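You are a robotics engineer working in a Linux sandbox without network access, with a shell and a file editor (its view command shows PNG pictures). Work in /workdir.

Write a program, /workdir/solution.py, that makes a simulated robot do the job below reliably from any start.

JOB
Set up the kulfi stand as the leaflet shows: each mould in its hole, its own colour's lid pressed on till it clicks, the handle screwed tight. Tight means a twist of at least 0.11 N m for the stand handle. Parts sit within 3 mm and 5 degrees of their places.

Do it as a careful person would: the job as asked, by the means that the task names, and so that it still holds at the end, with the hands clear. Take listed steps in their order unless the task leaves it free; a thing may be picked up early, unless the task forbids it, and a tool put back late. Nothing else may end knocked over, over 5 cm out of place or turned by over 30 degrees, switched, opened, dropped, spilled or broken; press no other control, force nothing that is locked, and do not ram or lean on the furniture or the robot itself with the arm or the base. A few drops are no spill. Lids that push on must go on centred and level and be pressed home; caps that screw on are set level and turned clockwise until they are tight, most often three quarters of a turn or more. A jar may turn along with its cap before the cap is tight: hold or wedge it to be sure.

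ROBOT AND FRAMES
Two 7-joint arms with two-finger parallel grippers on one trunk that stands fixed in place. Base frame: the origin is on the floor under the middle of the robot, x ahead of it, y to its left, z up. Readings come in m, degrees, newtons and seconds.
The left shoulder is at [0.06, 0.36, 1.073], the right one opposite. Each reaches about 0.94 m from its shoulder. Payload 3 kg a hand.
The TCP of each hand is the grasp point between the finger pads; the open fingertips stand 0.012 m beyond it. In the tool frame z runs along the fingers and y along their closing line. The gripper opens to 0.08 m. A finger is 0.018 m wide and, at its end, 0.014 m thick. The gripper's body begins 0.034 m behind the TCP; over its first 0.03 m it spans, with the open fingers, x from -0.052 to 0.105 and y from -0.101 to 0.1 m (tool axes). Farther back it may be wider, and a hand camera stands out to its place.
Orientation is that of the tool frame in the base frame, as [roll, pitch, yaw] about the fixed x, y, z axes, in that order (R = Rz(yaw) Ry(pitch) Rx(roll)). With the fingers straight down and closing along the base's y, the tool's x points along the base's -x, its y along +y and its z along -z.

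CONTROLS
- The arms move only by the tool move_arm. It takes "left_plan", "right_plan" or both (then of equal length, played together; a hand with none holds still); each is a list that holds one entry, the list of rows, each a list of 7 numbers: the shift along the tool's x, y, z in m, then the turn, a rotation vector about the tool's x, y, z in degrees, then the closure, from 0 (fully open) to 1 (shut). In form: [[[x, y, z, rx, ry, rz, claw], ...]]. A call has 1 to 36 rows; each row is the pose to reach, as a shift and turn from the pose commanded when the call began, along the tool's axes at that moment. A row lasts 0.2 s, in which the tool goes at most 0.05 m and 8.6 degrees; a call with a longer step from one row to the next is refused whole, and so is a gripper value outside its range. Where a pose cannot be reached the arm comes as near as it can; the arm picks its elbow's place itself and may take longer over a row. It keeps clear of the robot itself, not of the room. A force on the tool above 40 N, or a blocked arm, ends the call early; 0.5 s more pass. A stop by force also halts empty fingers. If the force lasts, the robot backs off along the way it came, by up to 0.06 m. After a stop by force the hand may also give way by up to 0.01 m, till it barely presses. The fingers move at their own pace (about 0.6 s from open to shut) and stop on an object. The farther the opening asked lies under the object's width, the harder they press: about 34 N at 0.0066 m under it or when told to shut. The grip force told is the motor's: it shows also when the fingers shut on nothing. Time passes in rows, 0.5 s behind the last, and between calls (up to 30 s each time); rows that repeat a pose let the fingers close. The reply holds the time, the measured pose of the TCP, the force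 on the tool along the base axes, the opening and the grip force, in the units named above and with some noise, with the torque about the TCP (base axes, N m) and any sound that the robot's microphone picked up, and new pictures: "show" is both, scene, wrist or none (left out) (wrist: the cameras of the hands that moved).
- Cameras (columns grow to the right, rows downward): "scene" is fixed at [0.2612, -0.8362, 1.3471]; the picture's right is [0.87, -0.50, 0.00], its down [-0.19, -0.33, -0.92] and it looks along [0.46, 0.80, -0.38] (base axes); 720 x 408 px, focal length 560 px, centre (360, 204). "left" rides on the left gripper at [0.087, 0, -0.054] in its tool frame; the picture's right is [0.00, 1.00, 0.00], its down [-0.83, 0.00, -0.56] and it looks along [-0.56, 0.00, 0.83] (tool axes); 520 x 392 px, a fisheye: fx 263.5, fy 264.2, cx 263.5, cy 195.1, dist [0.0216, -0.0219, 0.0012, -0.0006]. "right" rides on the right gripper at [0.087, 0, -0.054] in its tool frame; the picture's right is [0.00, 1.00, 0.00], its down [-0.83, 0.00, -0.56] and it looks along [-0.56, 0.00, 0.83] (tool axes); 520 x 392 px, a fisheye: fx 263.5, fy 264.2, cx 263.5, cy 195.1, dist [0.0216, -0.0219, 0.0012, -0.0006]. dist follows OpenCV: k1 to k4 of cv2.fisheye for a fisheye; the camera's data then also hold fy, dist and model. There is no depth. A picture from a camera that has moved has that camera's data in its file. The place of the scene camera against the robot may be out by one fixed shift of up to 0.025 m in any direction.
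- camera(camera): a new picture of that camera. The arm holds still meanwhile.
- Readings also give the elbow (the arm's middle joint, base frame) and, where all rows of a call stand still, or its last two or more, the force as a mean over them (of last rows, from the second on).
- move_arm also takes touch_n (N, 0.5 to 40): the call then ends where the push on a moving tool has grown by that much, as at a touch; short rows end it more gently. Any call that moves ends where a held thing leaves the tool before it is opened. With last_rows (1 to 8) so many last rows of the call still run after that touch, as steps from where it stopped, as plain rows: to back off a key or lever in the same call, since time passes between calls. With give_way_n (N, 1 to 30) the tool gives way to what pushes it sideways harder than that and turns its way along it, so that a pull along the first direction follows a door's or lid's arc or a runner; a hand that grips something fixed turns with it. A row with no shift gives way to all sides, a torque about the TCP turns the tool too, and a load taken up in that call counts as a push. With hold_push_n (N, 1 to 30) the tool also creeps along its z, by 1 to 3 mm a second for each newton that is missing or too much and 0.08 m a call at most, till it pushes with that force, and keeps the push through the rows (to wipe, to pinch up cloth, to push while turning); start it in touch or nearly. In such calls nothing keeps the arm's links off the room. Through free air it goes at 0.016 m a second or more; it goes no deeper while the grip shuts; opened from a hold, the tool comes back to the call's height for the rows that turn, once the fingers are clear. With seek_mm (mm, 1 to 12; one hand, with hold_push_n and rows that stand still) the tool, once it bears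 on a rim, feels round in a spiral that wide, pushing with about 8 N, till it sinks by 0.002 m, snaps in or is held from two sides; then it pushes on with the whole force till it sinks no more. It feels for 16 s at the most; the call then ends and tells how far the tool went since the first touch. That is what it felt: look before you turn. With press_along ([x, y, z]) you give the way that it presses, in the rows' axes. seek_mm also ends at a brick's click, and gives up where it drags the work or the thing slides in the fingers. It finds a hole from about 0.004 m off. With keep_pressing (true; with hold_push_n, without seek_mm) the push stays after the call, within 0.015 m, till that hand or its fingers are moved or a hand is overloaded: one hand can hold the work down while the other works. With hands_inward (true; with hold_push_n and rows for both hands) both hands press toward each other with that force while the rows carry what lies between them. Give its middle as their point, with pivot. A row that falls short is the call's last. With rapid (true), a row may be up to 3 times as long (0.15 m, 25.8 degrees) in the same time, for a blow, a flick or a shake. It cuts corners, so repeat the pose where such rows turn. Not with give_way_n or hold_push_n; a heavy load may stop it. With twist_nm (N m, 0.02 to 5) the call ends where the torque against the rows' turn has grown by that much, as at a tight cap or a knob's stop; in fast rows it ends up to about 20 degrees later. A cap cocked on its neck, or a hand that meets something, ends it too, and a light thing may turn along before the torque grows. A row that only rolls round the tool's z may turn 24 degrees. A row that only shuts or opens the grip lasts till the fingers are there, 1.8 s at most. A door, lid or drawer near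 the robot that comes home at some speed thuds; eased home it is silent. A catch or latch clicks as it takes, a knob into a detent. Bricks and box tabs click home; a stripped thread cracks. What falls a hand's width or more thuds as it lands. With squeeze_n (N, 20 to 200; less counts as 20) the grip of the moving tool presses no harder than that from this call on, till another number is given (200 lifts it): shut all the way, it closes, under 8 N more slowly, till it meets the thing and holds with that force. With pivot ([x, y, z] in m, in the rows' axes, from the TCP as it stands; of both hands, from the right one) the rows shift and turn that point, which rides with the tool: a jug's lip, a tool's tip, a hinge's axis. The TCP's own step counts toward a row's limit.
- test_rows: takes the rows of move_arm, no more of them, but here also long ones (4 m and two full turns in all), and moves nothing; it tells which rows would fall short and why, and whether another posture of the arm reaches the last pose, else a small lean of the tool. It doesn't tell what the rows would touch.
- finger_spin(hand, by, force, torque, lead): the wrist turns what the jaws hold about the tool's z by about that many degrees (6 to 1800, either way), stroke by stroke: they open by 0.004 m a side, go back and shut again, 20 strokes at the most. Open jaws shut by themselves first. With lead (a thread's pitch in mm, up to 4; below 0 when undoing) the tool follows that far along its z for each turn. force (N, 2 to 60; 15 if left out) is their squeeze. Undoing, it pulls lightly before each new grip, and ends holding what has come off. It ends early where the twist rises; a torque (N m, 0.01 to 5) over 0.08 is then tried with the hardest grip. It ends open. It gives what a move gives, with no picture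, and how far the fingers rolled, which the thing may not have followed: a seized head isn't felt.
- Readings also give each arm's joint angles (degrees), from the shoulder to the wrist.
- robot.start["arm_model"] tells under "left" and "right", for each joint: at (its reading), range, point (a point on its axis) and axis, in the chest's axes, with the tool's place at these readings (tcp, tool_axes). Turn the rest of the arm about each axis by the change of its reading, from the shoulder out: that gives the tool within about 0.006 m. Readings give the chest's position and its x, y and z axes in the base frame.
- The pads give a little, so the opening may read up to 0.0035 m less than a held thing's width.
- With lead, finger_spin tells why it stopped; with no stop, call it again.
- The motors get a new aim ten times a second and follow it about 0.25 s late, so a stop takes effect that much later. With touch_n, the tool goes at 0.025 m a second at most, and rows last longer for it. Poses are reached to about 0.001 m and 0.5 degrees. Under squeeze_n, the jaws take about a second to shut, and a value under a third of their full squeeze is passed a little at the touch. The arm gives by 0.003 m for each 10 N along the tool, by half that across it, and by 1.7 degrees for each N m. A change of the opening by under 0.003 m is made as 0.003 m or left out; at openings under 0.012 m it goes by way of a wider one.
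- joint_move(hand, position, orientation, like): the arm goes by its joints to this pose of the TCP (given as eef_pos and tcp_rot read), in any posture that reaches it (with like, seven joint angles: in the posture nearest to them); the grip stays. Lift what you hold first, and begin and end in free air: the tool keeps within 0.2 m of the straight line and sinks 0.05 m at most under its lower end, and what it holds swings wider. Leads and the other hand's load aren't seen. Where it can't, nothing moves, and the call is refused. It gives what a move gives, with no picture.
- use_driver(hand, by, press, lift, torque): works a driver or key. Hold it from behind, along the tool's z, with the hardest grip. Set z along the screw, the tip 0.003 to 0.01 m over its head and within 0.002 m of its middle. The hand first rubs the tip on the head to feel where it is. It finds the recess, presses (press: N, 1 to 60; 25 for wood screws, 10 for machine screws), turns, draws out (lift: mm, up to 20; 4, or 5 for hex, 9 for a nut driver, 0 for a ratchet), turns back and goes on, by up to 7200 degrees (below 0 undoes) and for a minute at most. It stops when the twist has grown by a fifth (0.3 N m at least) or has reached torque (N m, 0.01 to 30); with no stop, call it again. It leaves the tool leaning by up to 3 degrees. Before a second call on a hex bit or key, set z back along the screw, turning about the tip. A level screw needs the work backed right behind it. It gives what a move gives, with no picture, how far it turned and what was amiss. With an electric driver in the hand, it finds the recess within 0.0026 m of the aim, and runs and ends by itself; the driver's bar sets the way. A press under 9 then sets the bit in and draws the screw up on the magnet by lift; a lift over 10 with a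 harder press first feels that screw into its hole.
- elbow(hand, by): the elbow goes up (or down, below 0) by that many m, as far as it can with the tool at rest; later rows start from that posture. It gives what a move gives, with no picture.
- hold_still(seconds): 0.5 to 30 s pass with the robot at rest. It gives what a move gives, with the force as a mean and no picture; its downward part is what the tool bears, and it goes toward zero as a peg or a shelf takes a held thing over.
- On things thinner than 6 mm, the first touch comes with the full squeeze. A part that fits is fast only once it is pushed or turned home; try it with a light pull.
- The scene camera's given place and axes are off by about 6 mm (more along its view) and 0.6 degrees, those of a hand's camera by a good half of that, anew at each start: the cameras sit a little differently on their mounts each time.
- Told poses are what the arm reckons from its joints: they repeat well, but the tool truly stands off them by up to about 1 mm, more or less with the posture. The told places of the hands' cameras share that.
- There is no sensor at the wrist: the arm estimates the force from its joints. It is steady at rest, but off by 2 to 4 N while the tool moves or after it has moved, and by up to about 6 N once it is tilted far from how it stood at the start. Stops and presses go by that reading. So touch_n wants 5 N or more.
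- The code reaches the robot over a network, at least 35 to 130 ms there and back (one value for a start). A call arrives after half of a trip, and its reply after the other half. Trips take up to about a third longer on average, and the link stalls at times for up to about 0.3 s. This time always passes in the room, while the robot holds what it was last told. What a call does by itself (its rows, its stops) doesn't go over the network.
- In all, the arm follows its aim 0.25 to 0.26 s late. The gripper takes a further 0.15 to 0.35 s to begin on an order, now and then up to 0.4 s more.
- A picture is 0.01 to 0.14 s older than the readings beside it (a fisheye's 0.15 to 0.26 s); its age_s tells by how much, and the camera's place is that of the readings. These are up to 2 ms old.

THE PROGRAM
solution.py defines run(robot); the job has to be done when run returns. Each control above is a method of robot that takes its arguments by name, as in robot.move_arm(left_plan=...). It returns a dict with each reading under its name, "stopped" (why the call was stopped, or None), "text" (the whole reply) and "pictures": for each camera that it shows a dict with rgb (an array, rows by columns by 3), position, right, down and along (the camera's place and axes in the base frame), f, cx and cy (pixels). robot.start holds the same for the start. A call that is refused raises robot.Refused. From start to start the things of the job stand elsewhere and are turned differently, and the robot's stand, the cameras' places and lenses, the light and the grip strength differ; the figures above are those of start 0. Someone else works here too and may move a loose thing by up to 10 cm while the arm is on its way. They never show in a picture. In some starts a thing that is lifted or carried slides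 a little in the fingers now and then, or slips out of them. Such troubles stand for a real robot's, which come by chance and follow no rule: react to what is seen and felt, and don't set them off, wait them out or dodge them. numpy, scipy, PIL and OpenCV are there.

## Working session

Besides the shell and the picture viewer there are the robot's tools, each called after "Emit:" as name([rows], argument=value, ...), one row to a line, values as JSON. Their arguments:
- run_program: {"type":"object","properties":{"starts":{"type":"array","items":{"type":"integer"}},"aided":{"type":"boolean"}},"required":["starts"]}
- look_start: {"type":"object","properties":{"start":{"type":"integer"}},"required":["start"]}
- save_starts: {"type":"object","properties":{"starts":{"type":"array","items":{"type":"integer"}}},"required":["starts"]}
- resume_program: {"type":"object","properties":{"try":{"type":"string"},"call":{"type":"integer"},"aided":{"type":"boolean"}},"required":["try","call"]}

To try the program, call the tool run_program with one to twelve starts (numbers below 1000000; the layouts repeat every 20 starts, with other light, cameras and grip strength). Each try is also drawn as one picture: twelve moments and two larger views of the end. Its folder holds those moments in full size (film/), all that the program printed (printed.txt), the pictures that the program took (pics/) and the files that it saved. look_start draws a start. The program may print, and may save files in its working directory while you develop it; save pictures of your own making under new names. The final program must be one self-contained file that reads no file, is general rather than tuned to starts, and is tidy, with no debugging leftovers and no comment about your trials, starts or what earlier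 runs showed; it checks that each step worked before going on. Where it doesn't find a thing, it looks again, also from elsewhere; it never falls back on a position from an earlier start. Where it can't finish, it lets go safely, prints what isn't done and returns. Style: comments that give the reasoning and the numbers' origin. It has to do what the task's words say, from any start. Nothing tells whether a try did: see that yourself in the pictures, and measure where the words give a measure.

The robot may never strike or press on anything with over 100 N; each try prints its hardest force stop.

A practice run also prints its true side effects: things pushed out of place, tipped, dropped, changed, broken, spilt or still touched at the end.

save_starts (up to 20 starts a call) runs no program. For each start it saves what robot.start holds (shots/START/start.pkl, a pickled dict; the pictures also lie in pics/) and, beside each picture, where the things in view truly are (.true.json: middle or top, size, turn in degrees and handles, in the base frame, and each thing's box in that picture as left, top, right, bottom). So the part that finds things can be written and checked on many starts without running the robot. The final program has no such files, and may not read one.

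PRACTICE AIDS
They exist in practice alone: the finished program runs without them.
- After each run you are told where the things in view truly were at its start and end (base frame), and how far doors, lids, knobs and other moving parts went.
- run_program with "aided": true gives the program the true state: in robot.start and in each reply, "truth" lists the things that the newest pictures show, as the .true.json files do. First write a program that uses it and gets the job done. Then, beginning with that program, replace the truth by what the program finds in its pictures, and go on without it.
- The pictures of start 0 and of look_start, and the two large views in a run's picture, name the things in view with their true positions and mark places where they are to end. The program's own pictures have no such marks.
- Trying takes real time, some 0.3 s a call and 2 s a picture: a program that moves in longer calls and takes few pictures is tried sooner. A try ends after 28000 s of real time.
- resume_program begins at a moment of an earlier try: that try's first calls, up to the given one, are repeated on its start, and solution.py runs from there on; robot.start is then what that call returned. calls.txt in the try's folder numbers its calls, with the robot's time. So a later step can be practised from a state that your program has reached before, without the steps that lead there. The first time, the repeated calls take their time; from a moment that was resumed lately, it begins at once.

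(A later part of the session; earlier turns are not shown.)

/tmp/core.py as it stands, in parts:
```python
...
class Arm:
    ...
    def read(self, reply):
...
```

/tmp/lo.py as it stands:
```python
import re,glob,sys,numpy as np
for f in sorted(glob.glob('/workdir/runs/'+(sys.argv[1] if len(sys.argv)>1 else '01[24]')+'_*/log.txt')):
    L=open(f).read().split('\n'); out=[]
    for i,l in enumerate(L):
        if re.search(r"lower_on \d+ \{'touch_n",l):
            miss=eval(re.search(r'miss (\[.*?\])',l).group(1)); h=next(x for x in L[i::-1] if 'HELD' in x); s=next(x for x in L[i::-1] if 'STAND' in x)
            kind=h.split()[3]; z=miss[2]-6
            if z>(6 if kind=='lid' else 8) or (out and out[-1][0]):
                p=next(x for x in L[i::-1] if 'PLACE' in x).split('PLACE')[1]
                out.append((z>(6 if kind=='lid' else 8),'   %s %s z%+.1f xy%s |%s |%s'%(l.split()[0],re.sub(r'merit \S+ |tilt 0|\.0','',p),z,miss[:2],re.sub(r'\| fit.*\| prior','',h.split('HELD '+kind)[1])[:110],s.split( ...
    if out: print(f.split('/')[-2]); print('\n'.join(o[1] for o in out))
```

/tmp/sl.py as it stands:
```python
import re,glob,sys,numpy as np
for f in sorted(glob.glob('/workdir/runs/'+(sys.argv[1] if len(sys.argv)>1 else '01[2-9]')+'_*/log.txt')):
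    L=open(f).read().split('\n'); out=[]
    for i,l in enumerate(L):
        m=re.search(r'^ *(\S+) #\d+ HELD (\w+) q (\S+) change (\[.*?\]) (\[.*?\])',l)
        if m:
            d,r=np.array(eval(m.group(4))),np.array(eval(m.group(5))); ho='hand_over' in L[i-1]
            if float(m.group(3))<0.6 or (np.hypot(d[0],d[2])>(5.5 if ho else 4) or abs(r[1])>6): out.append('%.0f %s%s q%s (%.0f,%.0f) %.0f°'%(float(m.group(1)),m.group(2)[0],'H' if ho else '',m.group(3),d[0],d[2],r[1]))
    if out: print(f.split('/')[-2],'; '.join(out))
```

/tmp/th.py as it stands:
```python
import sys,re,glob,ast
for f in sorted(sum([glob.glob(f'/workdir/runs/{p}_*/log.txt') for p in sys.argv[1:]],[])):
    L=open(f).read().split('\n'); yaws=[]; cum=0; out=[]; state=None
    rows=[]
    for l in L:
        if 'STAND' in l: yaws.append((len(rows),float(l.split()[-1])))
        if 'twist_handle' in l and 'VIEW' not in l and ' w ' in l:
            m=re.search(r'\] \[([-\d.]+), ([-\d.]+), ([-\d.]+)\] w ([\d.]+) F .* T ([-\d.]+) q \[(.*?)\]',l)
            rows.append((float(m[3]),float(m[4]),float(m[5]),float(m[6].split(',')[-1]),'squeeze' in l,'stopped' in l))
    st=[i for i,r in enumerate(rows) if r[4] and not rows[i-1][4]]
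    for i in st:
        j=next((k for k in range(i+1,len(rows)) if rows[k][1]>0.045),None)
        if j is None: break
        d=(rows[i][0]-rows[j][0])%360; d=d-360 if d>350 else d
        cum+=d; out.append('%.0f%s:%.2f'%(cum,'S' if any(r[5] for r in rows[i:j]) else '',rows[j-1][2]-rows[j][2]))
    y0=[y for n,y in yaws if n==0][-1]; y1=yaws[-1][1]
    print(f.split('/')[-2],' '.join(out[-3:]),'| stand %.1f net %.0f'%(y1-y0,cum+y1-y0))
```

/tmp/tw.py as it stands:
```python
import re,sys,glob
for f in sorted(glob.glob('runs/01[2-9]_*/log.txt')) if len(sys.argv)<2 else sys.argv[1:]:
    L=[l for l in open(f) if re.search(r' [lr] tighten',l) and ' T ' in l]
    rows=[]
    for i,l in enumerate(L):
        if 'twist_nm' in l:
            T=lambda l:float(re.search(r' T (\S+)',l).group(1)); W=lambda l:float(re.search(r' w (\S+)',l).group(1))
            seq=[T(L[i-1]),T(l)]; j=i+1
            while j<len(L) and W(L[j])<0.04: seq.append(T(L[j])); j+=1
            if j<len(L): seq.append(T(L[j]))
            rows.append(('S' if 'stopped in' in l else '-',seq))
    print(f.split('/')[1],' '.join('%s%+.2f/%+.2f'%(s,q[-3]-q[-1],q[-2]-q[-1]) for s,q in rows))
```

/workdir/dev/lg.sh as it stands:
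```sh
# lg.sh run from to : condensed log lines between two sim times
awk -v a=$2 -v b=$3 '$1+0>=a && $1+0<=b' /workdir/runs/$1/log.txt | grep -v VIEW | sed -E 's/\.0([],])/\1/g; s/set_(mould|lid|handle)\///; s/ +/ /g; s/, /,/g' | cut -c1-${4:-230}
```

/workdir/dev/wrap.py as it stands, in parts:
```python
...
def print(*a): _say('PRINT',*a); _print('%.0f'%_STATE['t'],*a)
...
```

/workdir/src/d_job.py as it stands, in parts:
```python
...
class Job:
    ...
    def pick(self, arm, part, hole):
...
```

Emit:
run_program(starts=[524,545,566,587,608,629,650,671,692,713,734,756])

```text
start 524: the program ran to its end; ended at 608 s after 294 calls; force stops 0; side effects: none; picture: runs/017_start524/film.png
truly, at the start (base frame, m): kulfi stand middle [0.69, 0.033, 0.907], turned -96.0 degrees; green kulfi mould middle [0.722, 0.363, 0.882], turned -89.0 degrees; orange kulfi mould middle [0.72, 0.283, 0.882], turned -89.0 degrees; pink kulfi mould middle [0.717, 0.203, 0.882], turned -89.0 degrees; green kulfi mould middle [0.729, -0.209, 0.882], turned -86.0 degrees; orange kulfi mould middle [0.731, -0.289, 0.882], turned -86.0 degrees; pink kulfi mould middle [0.728, -0.129, 0.882], turned -86.0 degrees; green mould lid middle [0.613, 0.206, 0.873], turned 178.0 degrees; orange mould lid middle [0.618, 0.366, 0.873], turned 178.0 degrees; pink mould lid middle [0.615, 0.286, 0.873], turned 178.0 degrees; green mould lid middle [0.625, -0.211, 0.873], turned -179.0 degrees; orange mould lid middle [0.626, -0.291, 0.873], turned -179.0 degrees; pink mould lid middle [0.623, -0.131, 0.873], turned -179.0 degrees; stand handle middle [0.688, -0.403, 0.902], turned 162.0 degrees; grey tray middle [0.687, -0.21, 0.866], turned -89.0 degrees;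 blue tray middle [0.677, 0.284, 0.866], turned -92.0 degrees
truly, at the end (base frame, m): kulfi stand middle [0.692, 0.033, 0.907], turned -103.0 degrees; green kulfi mould middle [0.678, -0.026, 0.916], turned 128.0 degrees; orange kulfi mould middle [0.735, -0.009, 0.916], turned 143.0 degrees; pink kulfi mould middle [0.635, 0.015, 0.916], turned 122.0 degrees; green kulfi mould middle [0.705, 0.092, 0.916], turned 78.0 degrees; orange kulfi mould middle [0.649, 0.074, 0.916], turned 44.0 degrees; pink kulfi mould middle [0.75, 0.05, 0.916], turned 83.0 degrees; green mould lid middle [0.705, 0.092, 0.955], turned 166.0 degrees; orange mould lid middle [0.649, 0.074, 0.955], turned -149.0 degrees; pink mould lid middle [0.75, 0.05, 0.955], turned 117.0 degrees; green mould lid middle [0.678, -0.026, 0.955], turned -176.0 degrees; orange mould lid middle [0.735, -0.009, 0.955], turned -140.0 degrees; pink mould lid middle [0.635, 0.015, 0.955], turned -100.0 degrees; stand handle middle [0.692, 0.033, 0.98], turned -174.0 degrees; blue tray middle [0.677, 0.28, 0.866], turned -92.0 degrees; grey tray middle [0.687, -0.209, 0.866], turned -89.0 degrees
truly, parts that move: kitchen scale tare button slides from 0 (shut) to 2 (open) mm: -0 at the start, -0 to -0 on the way, -0 at the end
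608 The kulfi stand is set up.

start 545: the program ran to its end; ended at 610 s after 297 calls; force stops 0; side effects: none; picture: runs/017_start545/film.png
truly, at the start (base frame, m): kulfi stand middle [0.624, 0.044, 0.907], turned -90.0 degrees; green kulfi mould middle [0.683, 0.36, 0.882], turned -88.0 degrees; orange kulfi mould middle [0.683, 0.28, 0.882], turned -88.0 degrees; pink kulfi mould middle [0.683, 0.2, 0.882], turned -88.0 degrees; green kulfi mould middle [0.682, -0.22, 0.882], turned -88.0 degrees; orange kulfi mould middle [0.682, -0.3, 0.882], turned -88.0 degrees; pink kulfi mould middle [0.682, -0.14, 0.882], turned -88.0 degrees; green mould lid middle [0.578, 0.2, 0.873], turned 180.0 degrees; orange mould lid middle [0.578, 0.36, 0.873], turned 180.0 degrees; pink mould lid middle [0.578, 0.28, 0.873], turned 180.0 degrees; green mould lid middle [0.578, -0.22, 0.873], turned 180.0 degrees; orange mould lid middle [0.578, -0.3, 0.873], turned 180.0 degrees; pink mould lid middle [0.578, -0.14, 0.873], turned 180.0 degrees; stand handle middle [0.64, -0.432, 0.902], turned -145.0 degrees; grey tray middle [0.64, -0.22, 0.866], turned -90.0 degrees; blue tray middle [0.64, 0.28, 0.866], turned -90.0 degrees
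truly, at the end (base frame, m): kulfi stand middle [0.622, 0.044, 0.907], turned -96.0 degrees; green kulfi mould middle [0.616, -0.015, 0.916], turned 129.0 degrees; orange kulfi mould middle [0.574, 0.078, 0.916], turned 144.0 degrees; pink kulfi mould middle [0.567, 0.019, 0.916], turned 111.0 degrees; green kulfi mould middle [0.628, 0.104, 0.916], turned 81.0 degrees; orange kulfi mould middle [0.67, 0.009, 0.916], turned 54.0 degrees; pink kulfi mould middle [0.676, 0.069, 0.916], turned 82.0 degrees; green mould lid middle [0.628, 0.104, 0.955], turned -161.0 degrees; orange mould lid middle [0.67, 0.009, 0.955], turned 63.0 degrees; pink mould lid middle [0.676, 0.069, 0.955], turned 123.0 degrees; green mould lid middle [0.616, -0.015, 0.955], turned -170.0 degrees; orange mould lid middle [0.574, 0.078, 0.955], turned -136.0 degrees; pink mould lid middle [0.567, 0.019, 0.955], turned -96.0 degrees; stand handle middle [0.622, 0.044, 0.98], turned -117.0 degrees; kitchen scale tare button middle [0.564, 0.475, 0.879], slid to -0.0 (shut 0.0, open 0.002); grey tray middle [0.64, -0.22, 0.866], turned -90.0 degrees
truly, parts that move: kitchen scale tare button slides from 0 (shut) to 2 (open) mm: -0 at the start, -0 to -0 on the way, -0 at the end
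610 The kulfi stand is set up.

start 566: the program ran to its end; ended at 640 s after 318 calls; force stops 0; side effects: none; picture: runs/017_start566/film.png
truly, at the start (base frame, m): kulfi stand middle [0.681, -0.074, 0.907], turned -86.0 degrees; green kulfi mould middle [0.731, 0.247, 0.882], turned -89.0 degrees; orange kulfi mould middle [0.73, 0.167, 0.882], turned -89.0 degrees; pink kulfi mould middle [0.728, 0.087, 0.882], turned -89.0 degrees; green kulfi mould middle [0.725, -0.318, 0.882], turned -91.0 degrees; orange kulfi mould middle [0.72, -0.398, 0.882], turned -91.0 degrees; pink kulfi mould middle [0.729, -0.238, 0.882], turned -91.0 degrees; green mould lid middle [0.624, 0.089, 0.873], turned 179.0 degrees; orange mould lid middle [0.627, 0.249, 0.873], turned 179.0 degrees; pink mould lid middle [0.625, 0.169, 0.873], turned 179.0 degrees; green mould lid middle [0.62, -0.312, 0.873], turned 177.0 degrees; orange mould lid middle [0.616, -0.392, 0.873], turned 177.0 degrees; pink mould lid middle [0.625, -0.232, 0.873], turned 177.0 degrees; stand handle middle [0.696, -0.498, 0.902], turned 170.0 degrees; kitchen scale tare button middle [0.614, 0.375, 0.879], slid to -0.0 (shut 0.0, open 0.002); blue tray middle [0.687, 0.168, 0.866], turned -91.0 degrees
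truly, at the end (base frame, m): kulfi stand middle [0.678, -0.075, 0.907], turned -84.0 degrees; green kulfi mould middle [0.684, -0.134, 0.916], turned 129.0 degrees; orange kulfi mould middle [0.733, -0.098, 0.916], turned 163.0 degrees; pink kulfi mould middle [0.727, -0.04, 0.916], turned 163.0 degrees; green kulfi mould middle [0.671, -0.016, 0.916], turned 93.0 degrees; orange kulfi mould middle [0.623, -0.051, 0.916], turned 60.0 degrees; pink kulfi mould middle [0.629, -0.11, 0.916], turned 41.0 degrees; green mould lid middle [0.671, -0.016, 0.955], turned -164.0 degrees; orange mould lid middle [0.623, -0.051, 0.955], turned 77.0 degrees; pink mould lid middle [0.629, -0.11, 0.955], turned 142.0 degrees; green mould lid middle [0.684, -0.134, 0.955], turned -160.0 degrees; orange mould lid middle [0.733, -0.098, 0.955], turned -125.0 degrees; pink mould lid middle [0.727, -0.04, 0.955], turned 105.0 degrees; stand handle middle [0.678, -0.075, 0.98], turned -166.0 degrees; blue tray middle [0.687, 0.168, 0.866], turned -91.0 degrees; grey tray middle [0.682, -0.315, 0.866], turned -93.0 degrees
truly, parts that move: kitchen scale tare button slides from 0 (shut) to 2 (open) mm: -0 at the start, -0 to -0 on the way, -0 at the end
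42 Setback: the pink mould slipped out of the left hand.
640 The kulfi stand is set up.

start 587: the program ran to its end; ended at 644 s after 302 calls; force stops 0; side effects: none; picture: runs/017_start587/film.png
truly, at the start (base frame, m): kulfi stand middle [0.745, 0.03, 0.907], turned -90.0 degrees; green kulfi mould middle [0.768, 0.354, 0.882], turned -85.0 degrees; orange kulfi mould middle [0.772, 0.274, 0.882], turned -85.0 degrees; pink kulfi mould middle [0.776, 0.194, 0.882], turned -85.0 degrees; green kulfi mould middle [0.77, -0.207, 0.882], turned -88.0 degrees; orange kulfi mould middle [0.769, -0.287, 0.882], turned -88.0 degrees; pink kulfi mould middle [0.771, -0.127, 0.882], turned -88.0 degrees; green mould lid middle [0.672, 0.188, 0.873], turned -177.0 degrees; orange mould lid middle [0.664, 0.348, 0.873], turned -177.0 degrees; pink mould lid middle [0.668, 0.268, 0.873], turned -177.0 degrees; green mould lid middle [0.665, -0.205, 0.873], turned 179.0 degrees; orange mould lid middle [0.664, -0.285, 0.873], turned 179.0 degrees; pink mould lid middle [0.666, -0.125, 0.873], turned 179.0 degrees; stand handle middle [0.719, -0.377, 0.902], turned 179.0 degrees; blue tray middle [0.73, 0.271, 0.866], turned -87.0 degrees; grey tray middle [0.727, -0.206, 0.866], turned -91.0 degrees
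truly, at the end (base frame, m): kulfi stand middle [0.747, 0.029, 0.907], turned -95.0 degrees; green kulfi mould middle [0.74, -0.03, 0.916], turned 125.0 degrees; orange kulfi mould middle [0.795, -0.005, 0.916], turned 149.0 degrees; pink kulfi mould middle [0.693, 0.004, 0.916], turned 111.0 degrees; green kulfi mould middle [0.753, 0.089, 0.916], turned 86.0 degrees; orange kulfi mould middle [0.699, 0.064, 0.916], turned 51.0 degrees; pink kulfi mould middle [0.801, 0.054, 0.916], turned 81.0 degrees; green mould lid middle [0.753, 0.089, 0.955], turned -178.0 degrees; orange mould lid middle [0.699, 0.064, 0.955], turned -132.0 degrees; pink mould lid middle [0.801, 0.054, 0.955], turned 128.0 degrees; green mould lid middle [0.74, -0.03, 0.955], turned -171.0 degrees; orange mould lid middle [0.795, -0.005, 0.955], turned -113.0 degrees; pink mould lid middle [0.693, 0.004, 0.955], turned 109.0 degrees; stand handle middle [0.747, 0.029, 0.98], turned -156.0 degrees; blue tray middle [0.73, 0.271, 0.866], turned -87.0 degrees; grey tray middle [0.727, -0.206, 0.866], turned -91.0 degrees
truly, parts that move: kitchen scale tare button slides from 0 (shut) to 2 (open) mm: -0 at the start, -0 to -0 on the way, -0 at the end
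355 Setback: the right hand missed the orange lid.
644 The kulfi stand is set up.

start 608: the program ran to its end; ended at 579 s after 281 calls; force stops 0; side effects: none; picture: runs/017_start608/film.png
truly, at the start (base frame, m): kulfi stand middle [0.695, 0.03, 0.907], turned -90.0 degrees; green kulfi mould middle [0.718, 0.353, 0.882], turned -88.0 degrees; orange kulfi mould middle [0.718, 0.273, 0.882], turned -88.0 degrees; pink kulfi mould middle [0.718, 0.193, 0.882], turned -88.0 degrees; green kulfi mould middle [0.722, -0.205, 0.882], turned -88.0 degrees; orange kulfi mould middle [0.721, -0.285, 0.882], turned -88.0 degrees; pink kulfi mould middle [0.722, -0.125, 0.882], turned -88.0 degrees; green mould lid middle [0.614, 0.193, 0.873], turned 180.0 degrees; orange mould lid middle [0.614, 0.353, 0.873], turned 180.0 degrees; pink mould lid middle [0.614, 0.273, 0.873], turned 180.0 degrees; green mould lid middle [0.617, -0.203, 0.873], turned 179.0 degrees; orange mould lid middle [0.616, -0.283, 0.873], turned 179.0 degrees; pink mould lid middle [0.618, -0.123, 0.873], turned 179.0 degrees; stand handle middle [0.717, -0.414, 0.902], turned -149.0 degrees; grey tray middle [0.679, -0.204, 0.866], turned -91.0 degrees; handle holder middle [0.717, -0.414, 0.869], turned -59.0 degrees
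truly, at the end (base frame, m): kulfi stand middle [0.697, 0.029, 0.907], turned -92.0 degrees; green kulfi mould middle [0.694, -0.031, 0.916], turned 128.0 degrees; orange kulfi mould middle [0.647, 0.061, 0.916], turned 145.0 degrees; pink kulfi mould middle [0.644, 0.002, 0.916], turned 119.0 degrees; green kulfi mould middle [0.699, 0.089, 0.916], turned 88.0 degrees; orange kulfi mould middle [0.747, -0.003, 0.916], turned 57.0 degrees; pink kulfi mould middle [0.75, 0.057, 0.916], turned 77.0 degrees; green mould lid middle [0.699, 0.089, 0.955], turned -178.0 degrees; orange mould lid middle [0.647, 0.061, 0.955], turned -133.0 degrees; pink mould lid middle [0.75, 0.057, 0.955], turned 126.0 degrees; green mould lid middle [0.694, -0.031, 0.955], turned -168.0 degrees; orange mould lid middle [0.747, -0.003, 0.955], turned -128.0 degrees; pink mould lid middle [0.644, 0.002, 0.955], turned 117.0 degrees; stand handle middle [0.697, 0.029, 0.98], turned -121.0 degrees; blue tray middle [0.676, 0.27, 0.866], turned -90.0 degrees; grey tray middle [0.679, -0.204, 0.866], turned -91.0 degrees
truly, parts that move: kitchen scale tare button slides from 0 (shut) to 2 (open) mm: -0 at the start, -0 to -0 on the way, -0 at the end
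579 The kulfi stand is set up.

start 629: the program ran to its end; ended at 635 s after 302 calls; force stops 0; side effects: none; picture: runs/017_start629/film.png
truly, at the start (base frame, m): kulfi stand middle [0.627, -0.005, 0.907], turned -88.0 degrees; green kulfi mould middle [0.675, 0.316, 0.882], turned -86.0 degrees; orange kulfi mould middle [0.677, 0.236, 0.882], turned -86.0 degrees; pink kulfi mould middle [0.679, 0.157, 0.882], turned -86.0 degrees; green kulfi mould middle [0.674, -0.257, 0.882], turned -90.0 degrees; orange kulfi mould middle [0.67, -0.337, 0.882], turned -90.0 degrees; pink kulfi mould middle [0.678, -0.177, 0.882], turned -90.0 degrees; green mould lid middle [0.574, 0.154, 0.873], turned -179.0 degrees; orange mould lid middle [0.571, 0.314, 0.873], turned -179.0 degrees; pink mould lid middle [0.573, 0.234, 0.873], turned -179.0 degrees; green mould lid middle [0.57, -0.252, 0.873], turned 177.0 degrees; orange mould lid middle [0.566, -0.332, 0.873], turned 177.0 degrees; pink mould lid middle [0.574, -0.172, 0.873], turned 177.0 degrees; stand handle middle [0.667, -0.472, 0.902], turned -164.0 degrees; blue tray middle [0.635, 0.236, 0.866], turned -89.0 degrees; kitchen scale tare button middle [0.564, 0.425, 0.879], slid to -0.0 (shut 0.0, open 0.002)
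truly, at the end (base frame, m): kulfi stand middle [0.625, -0.005, 0.907], turned -93.0 degrees; green kulfi mould middle [0.621, -0.064, 0.916], turned 126.0 degrees; orange kulfi mould middle [0.675, -0.038, 0.916], turned 151.0 degrees; pink kulfi mould middle [0.571, -0.031, 0.916], turned 109.0 degrees; green kulfi mould middle [0.628, 0.054, 0.916], turned 86.0 degrees; orange kulfi mould middle [0.575, 0.027, 0.916], turned 50.0 degrees; pink kulfi mould middle [0.678, 0.021, 0.916], turned 70.0 degrees; green mould lid middle [0.628, 0.054, 0.955], turned -162.0 degrees; orange mould lid middle [0.575, 0.027, 0.955], turned 73.0 degrees; pink mould lid middle [0.678, 0.021, 0.955], turned 127.0 degrees; green mould lid middle [0.621, -0.064, 0.955], turned -172.0 degrees; orange mould lid middle [0.675, -0.038, 0.955], turned -137.0 degrees; pink mould lid middle [0.571, -0.031, 0.955], turned 103.0 degrees; stand handle middle [0.625, -0.005, 0.98], turned -138.0 degrees; grey tray middle [0.632, -0.255, 0.866], turned -93.0 degrees; blue tray middle [0.635, 0.236, 0.866], turned -89.0 degrees
truly, parts that move: kitchen scale tare button slides from 0 (shut) to 2 (open) mm: -0 at the start, -0 to -0 on the way, -0 at the end
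635 The kulfi stand is set up.

start 650: the program ran to its end; ended at 635 s after 298 calls; force stops 0; side effects: none; picture: runs/017_start650/film.png
truly, at the start (base frame, m): kulfi stand middle [0.682, -0.085, 0.907], turned -96.0 degrees; green kulfi mould middle [0.733, 0.26, 0.882], turned -88.0 degrees; orange kulfi mould middle [0.733, 0.18, 0.882], turned -88.0 degrees; pink kulfi mould middle [0.733, 0.1, 0.882], turned -88.0 degrees; green kulfi mould middle [0.723, -0.329, 0.882], turned -87.0 degrees; orange kulfi mould middle [0.724, -0.409, 0.882], turned -87.0 degrees; pink kulfi mould middle [0.722, -0.249, 0.882], turned -87.0 degrees; green mould lid middle [0.628, 0.1, 0.873], turned 180.0 degrees; orange mould lid middle [0.628, 0.26, 0.873], turned 180.0 degrees; pink mould lid middle [0.628, 0.18, 0.873], turned 180.0 degrees; green mould lid middle [0.619, -0.33, 0.873], turned -179.0 degrees; orange mould lid middle [0.62, -0.41, 0.873], turned -179.0 degrees; pink mould lid middle [0.617, -0.25, 0.873], turned -179.0 degrees; stand handle middle [0.718, -0.514, 0.902], turned 169.0 degrees; grey tray middle [0.68, -0.329, 0.866], turned -89.0 degrees; blue tray middle [0.69, 0.18, 0.866], turned -90.0 degrees
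truly, at the end (base frame, m): kulfi stand middle [0.681, -0.083, 0.907], turned -95.0 degrees; green kulfi mould middle [0.674, -0.142, 0.916], turned 128.0 degrees; orange kulfi mould middle [0.73, -0.118, 0.916], turned 151.0 degrees; pink kulfi mould middle [0.735, -0.059, 0.916], turned 130.0 degrees; green kulfi mould middle [0.687, -0.022, 0.916], turned 87.0 degrees; orange kulfi mould middle [0.632, -0.048, 0.916], turned 49.0 degrees; pink kulfi mould middle [0.625, -0.107, 0.916], turned 67.0 degrees; green mould lid middle [0.687, -0.022, 0.955], turned 177.0 degrees; orange mould lid middle [0.632, -0.048, 0.955], turned 56.0 degrees; pink mould lid middle [0.625, -0.107, 0.955], turned 131.0 degrees; green mould lid middle [0.674, -0.142, 0.955], turned -167.0 degrees; orange mould lid middle [0.73, -0.118, 0.955], turned -109.0 degrees; pink mould lid middle [0.735, -0.059, 0.955], turned -96.0 degrees; stand handle middle [0.681, -0.083, 0.98], turned -166.0 degrees; grey tray middle [0.68, -0.329, 0.866], turned -89.0 degrees; blue tray middle [0.69, 0.18, 0.866], turned -90.0 degrees
truly, parts that move: kitchen scale tare button slides from 0 (shut) to 2 (open) mm: -0 at the start, -0 to -0 on the way, -0 at the end
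635 The kulfi stand is set up.

start 671: the program ran to its end; ended at 599 s after 290 calls; force stops 0; side effects: none; picture: runs/017_start671/film.png
truly, at the start (base frame, m): kulfi stand middle [0.679, -0.062, 0.907], turned -83.0 degrees; green kulfi mould middle [0.716, 0.267, 0.882], turned -86.0 degrees; orange kulfi mould middle [0.718, 0.187, 0.882], turned -86.0 degrees; pink kulfi mould middle [0.719, 0.107, 0.882], turned -86.0 degrees; green kulfi mould middle [0.732, -0.32, 0.882], turned -88.0 degrees; orange kulfi mould middle [0.732, -0.4, 0.882], turned -88.0 degrees; pink kulfi mould middle [0.732, -0.24, 0.882], turned -88.0 degrees; green mould lid middle [0.615, 0.105, 0.873], turned -179.0 degrees; orange mould lid middle [0.612, 0.265, 0.873], turned -179.0 degrees; pink mould lid middle [0.613, 0.185, 0.873], turned -179.0 degrees; green mould lid middle [0.628, -0.32, 0.873], turned 180.0 degrees; orange mould lid middle [0.628, -0.4, 0.873], turned 180.0 degrees; pink mould lid middle [0.628, -0.24, 0.873], turned 180.0 degrees; stand handle middle [0.666, -0.522, 0.902], turned -148.0 degrees; blue tray middle [0.675, 0.186, 0.866], turned -89.0 degrees; kitchen scale tare button middle [0.614, 0.375, 0.879], slid to -0.0 (shut 0.0, open 0.002)
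truly, at the end (base frame, m): kulfi stand middle [0.68, -0.059, 0.907], turned -89.0 degrees; green kulfi mould middle [0.681, -0.119, 0.916], turned 120.0 degrees; orange kulfi mould middle [0.733, -0.087, 0.916], turned 160.0 degrees; pink kulfi mould middle [0.732, -0.028, 0.916], turned 127.0 degrees; green kulfi mould middle [0.679, 0.0, 0.916], turned 89.0 degrees; orange kulfi mould middle [0.627, -0.03, 0.916], turned 55.0 degrees; pink kulfi mould middle [0.629, -0.09, 0.916], turned 62.0 degrees; green mould lid middle [0.679, 0.0, 0.955], turned -174.0 degrees; orange mould lid middle [0.627, -0.03, 0.955], turned 76.0 degrees; pink mould lid middle [0.629, -0.09, 0.955], turned 137.0 degrees; green mould lid middle [0.681, -0.119, 0.955], turned -151.0 degrees; orange mould lid middle [0.733, -0.087, 0.955], turned -125.0 degrees; pink mould lid middle [0.732, -0.028, 0.955], turned 120.0 degrees; stand handle middle [0.68, -0.059, 0.98], turned -128.0 degrees; kitchen scale tare button middle [0.614, 0.375, 0.879], slid to -0.0 (shut 0.0, open 0.002); grey tray middle [0.69, -0.32, 0.866], turned -90.0 degrees
truly, parts that move: kitchen scale tare button slides from 0 (shut) to 2 (open) mm: -0 at the start, -0 to -0 on the way, -0 at the end
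599 The kulfi stand is set up.

start 692: the program ran to its end; ended at 653 s after 301 calls; force stops 0; side effects: none; picture: runs/017_start692/film.png
truly, at the start (base frame, m): kulfi stand middle [0.597, -0.02, 0.907], turned -13.0 degrees; green kulfi mould middle [0.683, 0.31, 0.882], turned -88.0 degrees; orange kulfi mould middle [0.683, 0.23, 0.882], turned -88.0 degrees; pink kulfi mould middle [0.683, 0.15, 0.882], turned -88.0 degrees; green kulfi mould middle [0.682, -0.27, 0.882], turned -88.0 degrees; orange kulfi mould middle [0.682, -0.35, 0.882], turned -88.0 degrees; pink kulfi mould middle [0.682, -0.19, 0.882], turned -88.0 degrees; green mould lid middle [0.578, 0.15, 0.873], turned 180.0 degrees; orange mould lid middle [0.578, 0.31, 0.873], turned 180.0 degrees; pink mould lid middle [0.578, 0.23, 0.873], turned 180.0 degrees; green mould lid middle [0.578, -0.27, 0.873], turned 180.0 degrees; orange mould lid middle [0.578, -0.35, 0.873], turned 180.0 degrees; pink mould lid middle [0.578, -0.19, 0.873], turned 180.0 degrees; stand handle middle [0.629, -0.456, 0.902], turned -176.0 degrees; blue tray middle [0.64, 0.23, 0.866], turned -90.0 degrees; kitchen scale tare button middle [0.564, 0.425, 0.879], slid to -0.0 (shut 0.0, open 0.002)
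truly, at the end (base frame, m): kulfi stand middle [0.598, -0.017, 0.907], turned -11.0 degrees; green kulfi mould middle [0.617, -0.073, 0.916], turned 132.0 degrees; orange kulfi mould middle [0.656, -0.028, 0.916], turned 171.0 degrees; pink kulfi mould middle [0.558, -0.061, 0.916], turned 132.0 degrees; green kulfi mould middle [0.579, 0.04, 0.916], turned 105.0 degrees; orange kulfi mould middle [0.539, -0.006, 0.916], turned 66.0 degrees; pink kulfi mould middle [0.638, 0.028, 0.916], turned 76.0 degrees; green mould lid middle [0.579, 0.04, 0.955], turned -123.0 degrees; orange mould lid middle [0.539, -0.006, 0.955], turned 91.0 degrees; pink mould lid middle [0.638, 0.028, 0.955], turned 147.0 degrees; green mould lid middle [0.617, -0.073, 0.955], turned -153.0 degrees; orange mould lid middle [0.656, -0.028, 0.955], turned -109.0 degrees; pink mould lid middle [0.558, -0.061, 0.955], turned 108.0 degrees; stand handle middle [0.598, -0.017, 0.98], turned -128.0 degrees; kitchen scale tare button middle [0.564, 0.425, 0.879], slid to -0.0 (shut 0.0, open 0.002); grey tray middle [0.64, -0.27, 0.866], turned -90.0 degrees
truly, parts that move: kitchen scale tare button slides from 0 (shut) to 2 (open) mm: -0 at the start, -0 to -0 on the way, -0 at the end
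334 Setback: the left hand missed the pink lid.
653 The kulfi stand is set up.

start 713: the program ran to its end; ended at 647 s after 303 calls; force stops 0; side effects: none; picture: runs/017_start713/film.png
truly, at the start (base frame, m): kulfi stand middle [0.636, -0.032, 0.907], turned -89.0 degrees; green kulfi mould middle [0.683, 0.31, 0.882], turned -88.0 degrees; orange kulfi mould middle [0.683, 0.23, 0.882], turned -88.0 degrees; pink kulfi mould middle [0.683, 0.15, 0.882], turned -88.0 degrees; green kulfi mould middle [0.682, -0.27, 0.882], turned -88.0 degrees; orange kulfi mould middle [0.682, -0.35, 0.882], turned -88.0 degrees; pink kulfi mould middle [0.682, -0.19, 0.882], turned -88.0 degrees; green mould lid middle [0.578, 0.15, 0.873], turned 180.0 degrees; orange mould lid middle [0.578, 0.31, 0.873], turned 180.0 degrees; pink mould lid middle [0.578, 0.23, 0.873], turned 180.0 degrees; green mould lid middle [0.578, -0.27, 0.873], turned 180.0 degrees; orange mould lid middle [0.578, -0.35, 0.873], turned 180.0 degrees; pink mould lid middle [0.578, -0.19, 0.873], turned 180.0 degrees; stand handle middle [0.628, -0.478, 0.902], turned -177.0 degrees; blue tray middle [0.64, 0.23, 0.866], turned -90.0 degrees; grey tray middle [0.64, -0.27, 0.866], turned -90.0 degrees
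truly, at the end (base frame, m): kulfi stand middle [0.636, -0.031, 0.907], turned -89.0 degrees; green kulfi mould middle [0.637, -0.09, 0.916], turned 130.0 degrees; orange kulfi mould middle [0.688, -0.059, 0.916], turned 155.0 degrees; pink kulfi mould middle [0.687, 0.0, 0.916], turned 134.0 degrees; green kulfi mould middle [0.635, 0.029, 0.916], turned 91.0 degrees; orange kulfi mould middle [0.583, -0.003, 0.916], turned 55.0 degrees; pink kulfi mould middle [0.584, -0.061, 0.916], turned 67.0 degrees; green mould lid middle [0.635, 0.029, 0.955], turned -175.0 degrees; orange mould lid middle [0.583, -0.003, 0.955], turned 76.0 degrees; pink mould lid middle [0.584, -0.061, 0.955], turned 136.0 degrees; green mould lid middle [0.637, -0.09, 0.955], turned -164.0 degrees; orange mould lid middle [0.688, -0.059, 0.955], turned -130.0 degrees; pink mould lid middle [0.687, 0.0, 0.955], turned 97.0 degrees; stand handle middle [0.636, -0.031, 0.98], turned -146.0 degrees; blue tray middle [0.64, 0.23, 0.866], turned -90.0 degrees; grey tray middle [0.639, -0.269, 0.866], turned -90.0 degrees
truly, parts that move: kitchen scale tare button slides from 0 (shut) to 2 (open) mm: -0 at the start, -0 to -0 on the way, -0 at the end
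327 Setback: the right hand missed the pink lid.
647 The kulfi stand is set up.

start 734: the program ran to its end; ended at 613 s after 291 calls; force stops 0; side effects: none; picture: runs/017_start734/film.png
truly, at the start (base frame, m): kulfi stand middle [0.645, 0.08, 0.907], turned -90.0 degrees; green kulfi mould middle [0.674, 0.4, 0.882], turned -90.0 degrees; orange kulfi mould middle [0.671, 0.32, 0.882], turned -90.0 degrees; pink kulfi mould middle [0.667, 0.24, 0.882], turned -90.0 degrees; green kulfi mould middle [0.68, -0.158, 0.882], turned -86.0 degrees; orange kulfi mould middle [0.682, -0.238, 0.882], turned -86.0 degrees; pink kulfi mould middle [0.678, -0.078, 0.882], turned -86.0 degrees; green mould lid middle [0.563, 0.244, 0.873], turned 178.0 degrees; orange mould lid middle [0.57, 0.404, 0.873], turned 178.0 degrees; pink mould lid middle [0.567, 0.324, 0.873], turned 178.0 degrees; green mould lid middle [0.575, -0.16, 0.873], turned -179.0 degrees; orange mould lid middle [0.577, -0.24, 0.873], turned -179.0 degrees; pink mould lid middle [0.573, -0.08, 0.873], turned -179.0 degrees; stand handle middle [0.665, -0.344, 0.902], turned 173.0 degrees; blue tray middle [0.628, 0.322, 0.866], turned -92.0 degrees; grey tray middle [0.637, -0.159, 0.866], turned -89.0 degrees
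truly, at the end (base frame, m): kulfi stand middle [0.646, 0.078, 0.907], turned -92.0 degrees; green kulfi mould middle [0.643, 0.019, 0.916], turned 133.0 degrees; orange kulfi mould middle [0.595, 0.11, 0.916], turned 149.0 degrees; pink kulfi mould middle [0.593, 0.05, 0.916], turned 90.0 degrees; green kulfi mould middle [0.648, 0.138, 0.916], turned 86.0 degrees; orange kulfi mould middle [0.696, 0.046, 0.916], turned 56.0 degrees; pink kulfi mould middle [0.699, 0.106, 0.916], turned 82.0 degrees; green mould lid middle [0.648, 0.138, 0.955], turned 179.0 degrees; orange mould lid middle [0.696, 0.046, 0.955], turned -132.0 degrees; pink mould lid middle [0.699, 0.106, 0.955], turned 127.0 degrees; green mould lid middle [0.643, 0.019, 0.955], turned -168.0 degrees; orange mould lid middle [0.595, 0.11, 0.955], turned -121.0 degrees; pink mould lid middle [0.593, 0.05, 0.955], turned -92.0 degrees; stand handle middle [0.646, 0.078, 0.98], turned -156.0 degrees; blue tray middle [0.628, 0.318, 0.866], turned -93.0 degrees; grey tray middle [0.638, -0.158, 0.866], turned -89.0 degrees
truly, parts that move: kitchen scale tare button slides from 0 (shut) to 2 (open) mm: -0 at the start, -0 to -0 on the way, -0 at the end
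613 The kulfi stand is set up.

start 756: the program ran to its end; ended at 598 s after 292 calls; force stops 0; side effects: none; picture: runs/017_start756/film.png
truly, at the start (base frame, m): kulfi stand middle [0.699, -0.136, 0.907], turned -93.0 degrees; green kulfi mould middle [0.727, 0.211, 0.882], turned -88.0 degrees; orange kulfi mould middle [0.726, 0.131, 0.882], turned -88.0 degrees; pink kulfi mould middle [0.725, 0.051, 0.882], turned -88.0 degrees; green kulfi mould middle [0.715, -0.375, 0.882], turned -88.0 degrees; orange kulfi mould middle [0.715, -0.455, 0.882], turned -88.0 degrees; pink kulfi mould middle [0.715, -0.295, 0.882], turned -88.0 degrees; green mould lid middle [0.62, 0.053, 0.873], turned 179.0 degrees; orange mould lid middle [0.623, 0.213, 0.873], turned 179.0 degrees; pink mould lid middle [0.621, 0.133, 0.873], turned 179.0 degrees; green mould lid middle [0.611, -0.375, 0.873], turned 180.0 degrees; orange mould lid middle [0.611, -0.455, 0.873], turned 180.0 degrees; pink mould lid middle [0.611, -0.295, 0.873], turned 180.0 degrees; stand handle middle [0.694, -0.565, 0.902], turned -167.0 degrees; blue tray middle [0.683, 0.132, 0.866], turned -91.0 degrees; kitchen scale tare button middle [0.614, 0.325, 0.879], slid to -0.0 (shut 0.0, open 0.002)
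truly, at the end (base frame, m): kulfi stand middle [0.697, -0.135, 0.907], turned -92.0 degrees; green kulfi mould middle [0.694, -0.196, 0.916], turned 121.0 degrees; orange kulfi mould middle [0.747, -0.168, 0.916], turned 152.0 degrees; pink kulfi mould middle [0.75, -0.107, 0.916], turned 128.0 degrees; green kulfi mould middle [0.699, -0.075, 0.916], turned 88.0 degrees; orange kulfi mould middle [0.646, -0.104, 0.916], turned 51.0 degrees; pink kulfi mould middle [0.644, -0.163, 0.916], turned 84.0 degrees; green mould lid middle [0.699, -0.075, 0.955], turned 166.0 degrees; orange mould lid middle [0.646, -0.104, 0.955], turned 71.0 degrees; pink mould lid middle [0.644, -0.163, 0.955], turned 131.0 degrees; green mould lid middle [0.694, -0.196, 0.955], turned -168.0 degrees; orange mould lid middle [0.747, -0.168, 0.955], turned -128.0 degrees; pink mould lid middle [0.75, -0.107, 0.955], turned 118.0 degrees; stand handle middle [0.697, -0.135, 0.98], turned -140.0 degrees; blue tray middle [0.683, 0.132, 0.866], turned -91.0 degrees; grey tray middle [0.673, -0.374, 0.866], turned -90.0 degrees
truly, parts that move: kitchen scale tare button slides from 0 (shut) to 2 (open) mm: -0 at the start, -0 to -0 on the way, -0 at the end
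598 The kulfi stand is set up.
```

```bash
cd /workdir; for f in runs/017_*/log.txt; do echo -n "$(grep -c 'heard.*snap' $f) "; done; echo; python3 /tmp/th.py 017; python3 /tmp/tw.py runs/017_*/log.txt | awk '{print $1,$(NF-1),$NF}' | tr '\n' ';'; echo; python3 /tmp/lo.py 017 | cut -c1-110; python3 /tmp/sl.py 017; sh dev/lg.sh 017_start566 36 66 190
```

```text
6 6 6 6 6 6 6 6 6 6 6 6 
017_start524 1046:0.03 1081S:0.18 1087S:0.32 | stand -6.2 net 1080
017_start545 1068:0.11 1077:0.18 1087S:0.36 | stand -6.3 net 1081
017_start566 1048:-0.03 1078:0.17 1086S:0.15 | stand 3.2 net 1089
017_start587 1049:-0.01 1078:0.16 1089S:0.38 | stand -5.3 net 1084
017_start608 1019:0.01 1049:0.02 1084S:0.29 | stand -2.5 net 1082
017_start629 1049:0.01 1077S:0.12 1087:0.21 | stand -3.7 net 1083
017_start650 1049:-0.02 1079S:0.16 1088S:0.34 | stand 0.6 net 1088
017_start671 1048:-0.02 1078:0.17 1085S:0.35 | stand -4.4 net 1081
017_start692 1049:-0.02 1078:0.16 1090S:0.12 | stand 2.2 net 1092
017_start713 1018:-0.05 1048:-0.01 1077S:0.23 | stand 1.2 net 1078
017_start734 1044S:0.02 1079S:0.16 1089S:0.34 | stand -3.2 net 1086
017_start756 1050:-0.03 1079:0.15 1089S:0.29 | stand 1.7 net 1090
017_start524 S+0.18/+0.18 S+0.45/+0.32;017_start545 -+0.17/+0.18 S+0.52/+0.36;017_start566 -+0.19/+0.17 S+0.18/+0.15;017_start587 -+0.14/+0.16 S+0.47/+0.38;017_start608 -+0.03/+0.02 S+0.41/+0.29;017_start629 S+0.15/+0.12 -+0.32/+0.21;017_start650 S+0.17/+0.16 S+0.40/+0.34;017_start671 -+0.20/+0.17 S+0.42/+0.35;017_start692 -+0.18/+0.16 S+0.32/+0.12;017_start713 --0.04/-0.01 S+0.40/+0.23;017_start734 S+0.17/+0.16 S+0.46/+0.34;017_start756 -+0.19/+0.15 S+0.42/+0.29;
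017_start524
   431.4  left lid 2 [40, -10, 0]  z+13.5 xy[-0.4, -0.3] | q 0.95 change [1.0, -0.8, -1.3] [0.0, -0.9, -0.0]  
   437.3  left lid 2 [40, -10, 0]  z+2.8 xy[0.5, 0.0] | q 0.95 change [0.4, -0.2, -1.1] [-0.0, -0.6, 0.0]    |
017_start756
   474.9  right handle None [20, -10, -0]  z+14.6 xy[0.7, 0.2] | q 0.61 change [-1.0, 0.1, -2.5] [-0.7, 2.5, 0
   482.3  right handle None [20, -2, -2]  z+5.1 xy[0.6, 0.3] | q 0.68 change [-0.1, -0.3, -0.6] [-0.2, 0.3, -0
017_start524 52 mH q0.95 (8,-1) 0°; 295 m q0.80 (-4,3) 2°
017_start566 505 h q0.85 (3,12) 0°
017_start587 160 m q0.99 (-4,4) 1°
017_start608 51 mH q0.89 (7,-0) 3°; 95 mH q0.93 (-8,-1) -0°; 185 mH q0.87 (8,1) 6°
017_start629 344 l q0.50 (-1,1) -2°
017_start650 195 mH q0.89 (7,-0) 1°; 290 mH q0.81 (-4,-4) -2°
017_start671 54 mH q0.83 (7,-2) -2°; 293 m q0.41 (-0,2) -3°; 450 l q0.31 (-1,0) -1°
017_start692 306 m q0.72 (-1,6) 2°
017_start713 192 mH q0.82 (6,-2) 0°
017_start734 57 mH q0.94 (7,-1) 4°
017_start756 446 l q0.59 (-2,0) -1°; 477 h q0.71 (10,2) -10°
 38.2 #16 l pick 11 {'touch_n': 10} [736.6,91,888.9] [-179.9,0,-156.1] w 0.073 F [-0.6,-0.9,0.2] T 0.13 q [28,44,-8,81,6,56,42] miss [-0.3,-0.2,0.3]
 40.2 #17 l pick 2 {'squeeze_n': 24} [736.3,90.9,889.3] [179.9,0,-156.1] w 0.0388 F [-1.5,-1.4,3.1] T 0.1 q [28,44,-8,81,6,56,42]
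 41.4 #18 l pick 3 [736.7,91.1,917.9] [179.8,-0.1,-156.1] w 0.039 F [-0.1,-0.4,-1.9] T -0.03 q [28,42,-8,80,6,59,42] miss [-0,-0,-0.9]
 42.5 #19 l hand_over 20 [737.1,91,927.2] [179.9,0,-156.1] w 0.0 F [-1.2,-1.2,0.3] T 0.14 q [28,41,-8,80,6,60,42] stopped in row 1 (left hand): the held thing left the tool; the commanded po
 42.5 #19 PRINT Setback: the pink mould slipped out of the left hand.
 43.5 #20 l recover/withdraw 2 [736.7,91.4,977.1] [179.9,0,-156.1] w 0.0 F [-0.8,-1.6,-1.8] T 0.01 q [28,38,-8,78,5,65,43] miss [-0.4,0.5,-0.1]
 45.8 #21 l recover/withdraw/park 8 [611.3,236.6,1112] [-179.8,5.3,179.9] w 0.0 F [-0.3,0.3,-0.7] T 0.25 q [23,-2,-10,116,-1,61,14] miss [-0.2,0.3,0]
 48.9 #22 r look_at_place 13 [731,-40.3,1029.8] [-179.7,9.9,-154.6] w 0.05 F [0.3,0.5,0.7] T -0.17 q [26,32,-1,82,0,56,0] miss [-0.1,-0.3,-0.2]
 48.9 #22 STAND q 0.14 moved 0.4 yaw 34.2
 48.9 #22 SEATED 0 mould False q 0.00 [0,0,0]
 51.9 #23 r park 11 [612,-384.5,1111.1] [179.9,4.8,-179.9] w 0.05 F [1.1,1.1,0] T -0.18 q [10,-4,-12,118,-0,61,-2] miss [0.4,-0.5,-0.9]
 53.0 #24 l survey 3 [611.8,236.1,1111.8] [179.8,4.7,179.9] w 0.0 F [-0.4,-2.6,0] T 0.09 q [23,-1,-10,115,-2,62,14] miss [0.2,0.1,-0.2]
 55.7 #25 r survey 3 [611.8,-384.3,1111.5] [180,4.7,-179.9] w 0.05 F [0.8,-0.2,0.4] T -0.02 q [10,-4,-12,118,-1,61,-2] miss [0.2,-0.3,-0.5]
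 55.7 #25 LOOSE [('mp',[776,103,888]),('mo',[772,165,888]),('mg',[775,245,888]),('lp',[623,169,881]),('lo',[625,248,881]),('lg',[621,90,881]),('mp',[772,-239,889]),('mo',[764,-400,889]),('mg
 55.7 #25 PICK left mould pink merit 12.0 [21,0,0] [775.8,103,888.5] [0.92,0.35,0.16] 
 59.5 #26 l pick/close_in/measure_loose 6 [746.7,91.5,1059.9] [179.9,0.1,-159.3] w 0.0798 F [-1.7,-0.5,-0.8] T 0.16 q [26,37,-7,66,4,77,40] miss [0.5,-0.4,-0.1]
 64.3 #27 l pick/close_in/measure_loose 5 {'touch_n': 10} [764.6,138.2,978.5] [179.9,0.2,-159.3] w 0.0798 F [-1.3,-0.4,-0.8] T 0.12 q [23,40,-7,74,5,66,36] miss [0.2,-0.3,0]
```

```bash
cd /workdir && cat > /tmp/pw.py <<'EOF'
import sys,re,glob,ast,numpy as np
R=[]
for f in sorted(sum([glob.glob(f'/workdir/runs/{p}_*/log.txt') for p in sys.argv[1:]],[])):
    L=open(f).read().split('\n'); pick=None
    for i,l in enumerate(L):
        m=re.search(r'PICK (\w+) mould (\w+) merit ([-\d.]+) (\[.*?\]) (\[.*?\]) (\[.*?\])',l)
        if m: pick=m
        if pick and ' pick ' in l and 'squeeze' in l and not ('squeeze' in L[i+1]):
            w=float(re.search(r' w ([\d.]+)',l)[1]); e=ast.literal_eval(pick[4]); ax=ast.literal_eval(pick[6])
            skew=e[0]-np.degrees(np.arctan2(ax[1],ax[0]))
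            w2=float(re.search(r' w ([\d.]+)',L[i+1])[1]) if ' w ' in L[i+1] else 0
            h=next((x for x in L[i:i+22] if 'HELD' in x or 'PRINT' in x),'')
            R.append((w,f.split('/')[-2][4:]+' t%s %s skew %.0f lean %.0f roll %.0f room %s w %.1f->%.1f %s F%s'%(l.split()[0],pick[1][0],skew,-e[1],e[2],pick[3],w*1e3,w2*1e3,re.sub(r'.*(HELD mould|PRINT)','',h)[:60],re.search(r'F (\[.*?\])',l)[1]),skew)); pick=None
W=np.array([r[0] for r in R])*1e3; S=np.abs([r[2] for r in R])
for a,b in((0,7),(7,13),(13,18),(18,23),(23,30)):
    k=(S>=a)&(S<b)
    if k.any(): print('skew',a,b,'n',k.sum(),'w',np.percentile(W[k],[0,10,50,90,100]).round(1))
for r in sorted(R)[::-1][:14]: print(r[1])
EOF
python3 /tmp/pw.py 012 013 014 015 016 017
```

```text
skew 0 7 n 140 w [33.4 33.8 34.  34.5 35.1]
skew 7 13 n 14 w [33.9 34.2 34.4 34.8 35.3]
skew 13 18 n 19 w [33.3 33.6 34.1 34.6 34.7]
skew 18 23 n 26 w [33.3 33.5 34.  38.1 39.9]
skew 23 30 n 20 w [33.6 34.4 38.5 39.6 41.4]
start300 t175.0 l skew 23 lean 0 roll -14 room 6.6 w 41.4->42.2  q 0.67 change [10.8, -0.9, -8.1] [-0.3, -26.8, 1.8] | fit   F[-1.1, 0.0, 2.4]
start608 t39.8 r skew -22 lean 0 roll 14 room 4.4 w 39.9->39.9  q 0.89 change [7.0, -0.1, -0.5] [1.0, 3.4, -6.3] | fit  | p F[0.0, 0.8, 4.1]
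start524 t41.1 r skew -25 lean -0 roll 0 room 5.1 w 39.9->39.7  q 0.95 change [7.5, 0.6, -1.1] [1.1, 0.1, -7.3] | fit  | pr F[0.4, -0.7, -1.2]
start608 t172.7 l skew 23 lean 0 roll -14 room 6.5 w 39.6->39.3  q 0.87 change [7.8, -1.4, 1.0] [-1.4, 6.1, 8.8] | fit  | pr F[1.4, -3.0, 1.8]
start734 t44.6 r skew -23 lean 0 roll 14 room 5.9 w 39.4->38.4  q 0.94 change [6.6, 0.3, -1.3] [1.0, 4.5, -6.3] | fit  | pr F[0.0, 2.8, 1.7]
start650 t183.7 r skew -25 lean -0 roll 0 room 9.9 w 39.3->39.1  q 0.89 change [6.9, 2.0, -0.4] [1.3, 0.9, -8.8] | fit  | pr F[-0.4, -0.3, 1.6]
start423 t44.0 l skew 24 lean -0 roll 0 room 9.0 w 39.3->39.1  q 0.86 change [6.3, -0.5, -1.7] [-1.1, -0.1, 7.2] | fit  |  F[-0.1, 1.4, -0.3]
start420 t176.1 l skew 23 lean 0 roll -14 room 7.0 w 39.1->39.1  q 0.85 change [5.5, -0.4, 1.2] [-1.1, 3.5, 7.3] | fit  | pr F[-0.9, -0.2, 1.1]
start306 t41.9 l skew 25 lean -0 roll 0 room 9.4 w 39.1->39.1  q 0.87 change [5.0, -0.6, -0.4] [-1.1, -0.9, 7.1] | fit  |  F[-1.9, -0.6, -0.3]
start671 t42.2 l skew 25 lean -0 roll 0 room 10.2 w 38.9->38.9  q 0.83 change [7.3, 0.2, -1.7] [-0.9, -2.0, 5.8] | fit  | p F[-1.0, -0.6, -1.7]
start566 t40.2 l skew 25 lean -0 roll 0 room 9.7 w 38.8->39.0  Setback: the pink mould slipped out of the left hand. F[-1.5, -1.4, 3.1]
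start304 t40.3 r skew -23 lean 0 roll 14 room 8.8 w 38.5->38.2  q 0.85 change [2.2, 1.7, -2.3] [0.4, -0.3, -2.6] | fit  | p F[-0.8, 0.6, 0.5]
start301 t177.5 l skew 25 lean -0 roll 0 room 9.9 w 38.5->38.5  q 0.78 change [6.4, 0.7, -1.4] [-0.8, -1.4, 5.5] | fit  | p F[0.8, -1.0, -0.6]
start587 t182.8 l skew 24 lean 0 roll -7 room 12.0 w 38.4->38.4  q 0.76 change [4.9, -0.2, -0.5] [-0.8, 1.1, 5.3] | fit  | p F[3.5, 3.7, -0.8]
```

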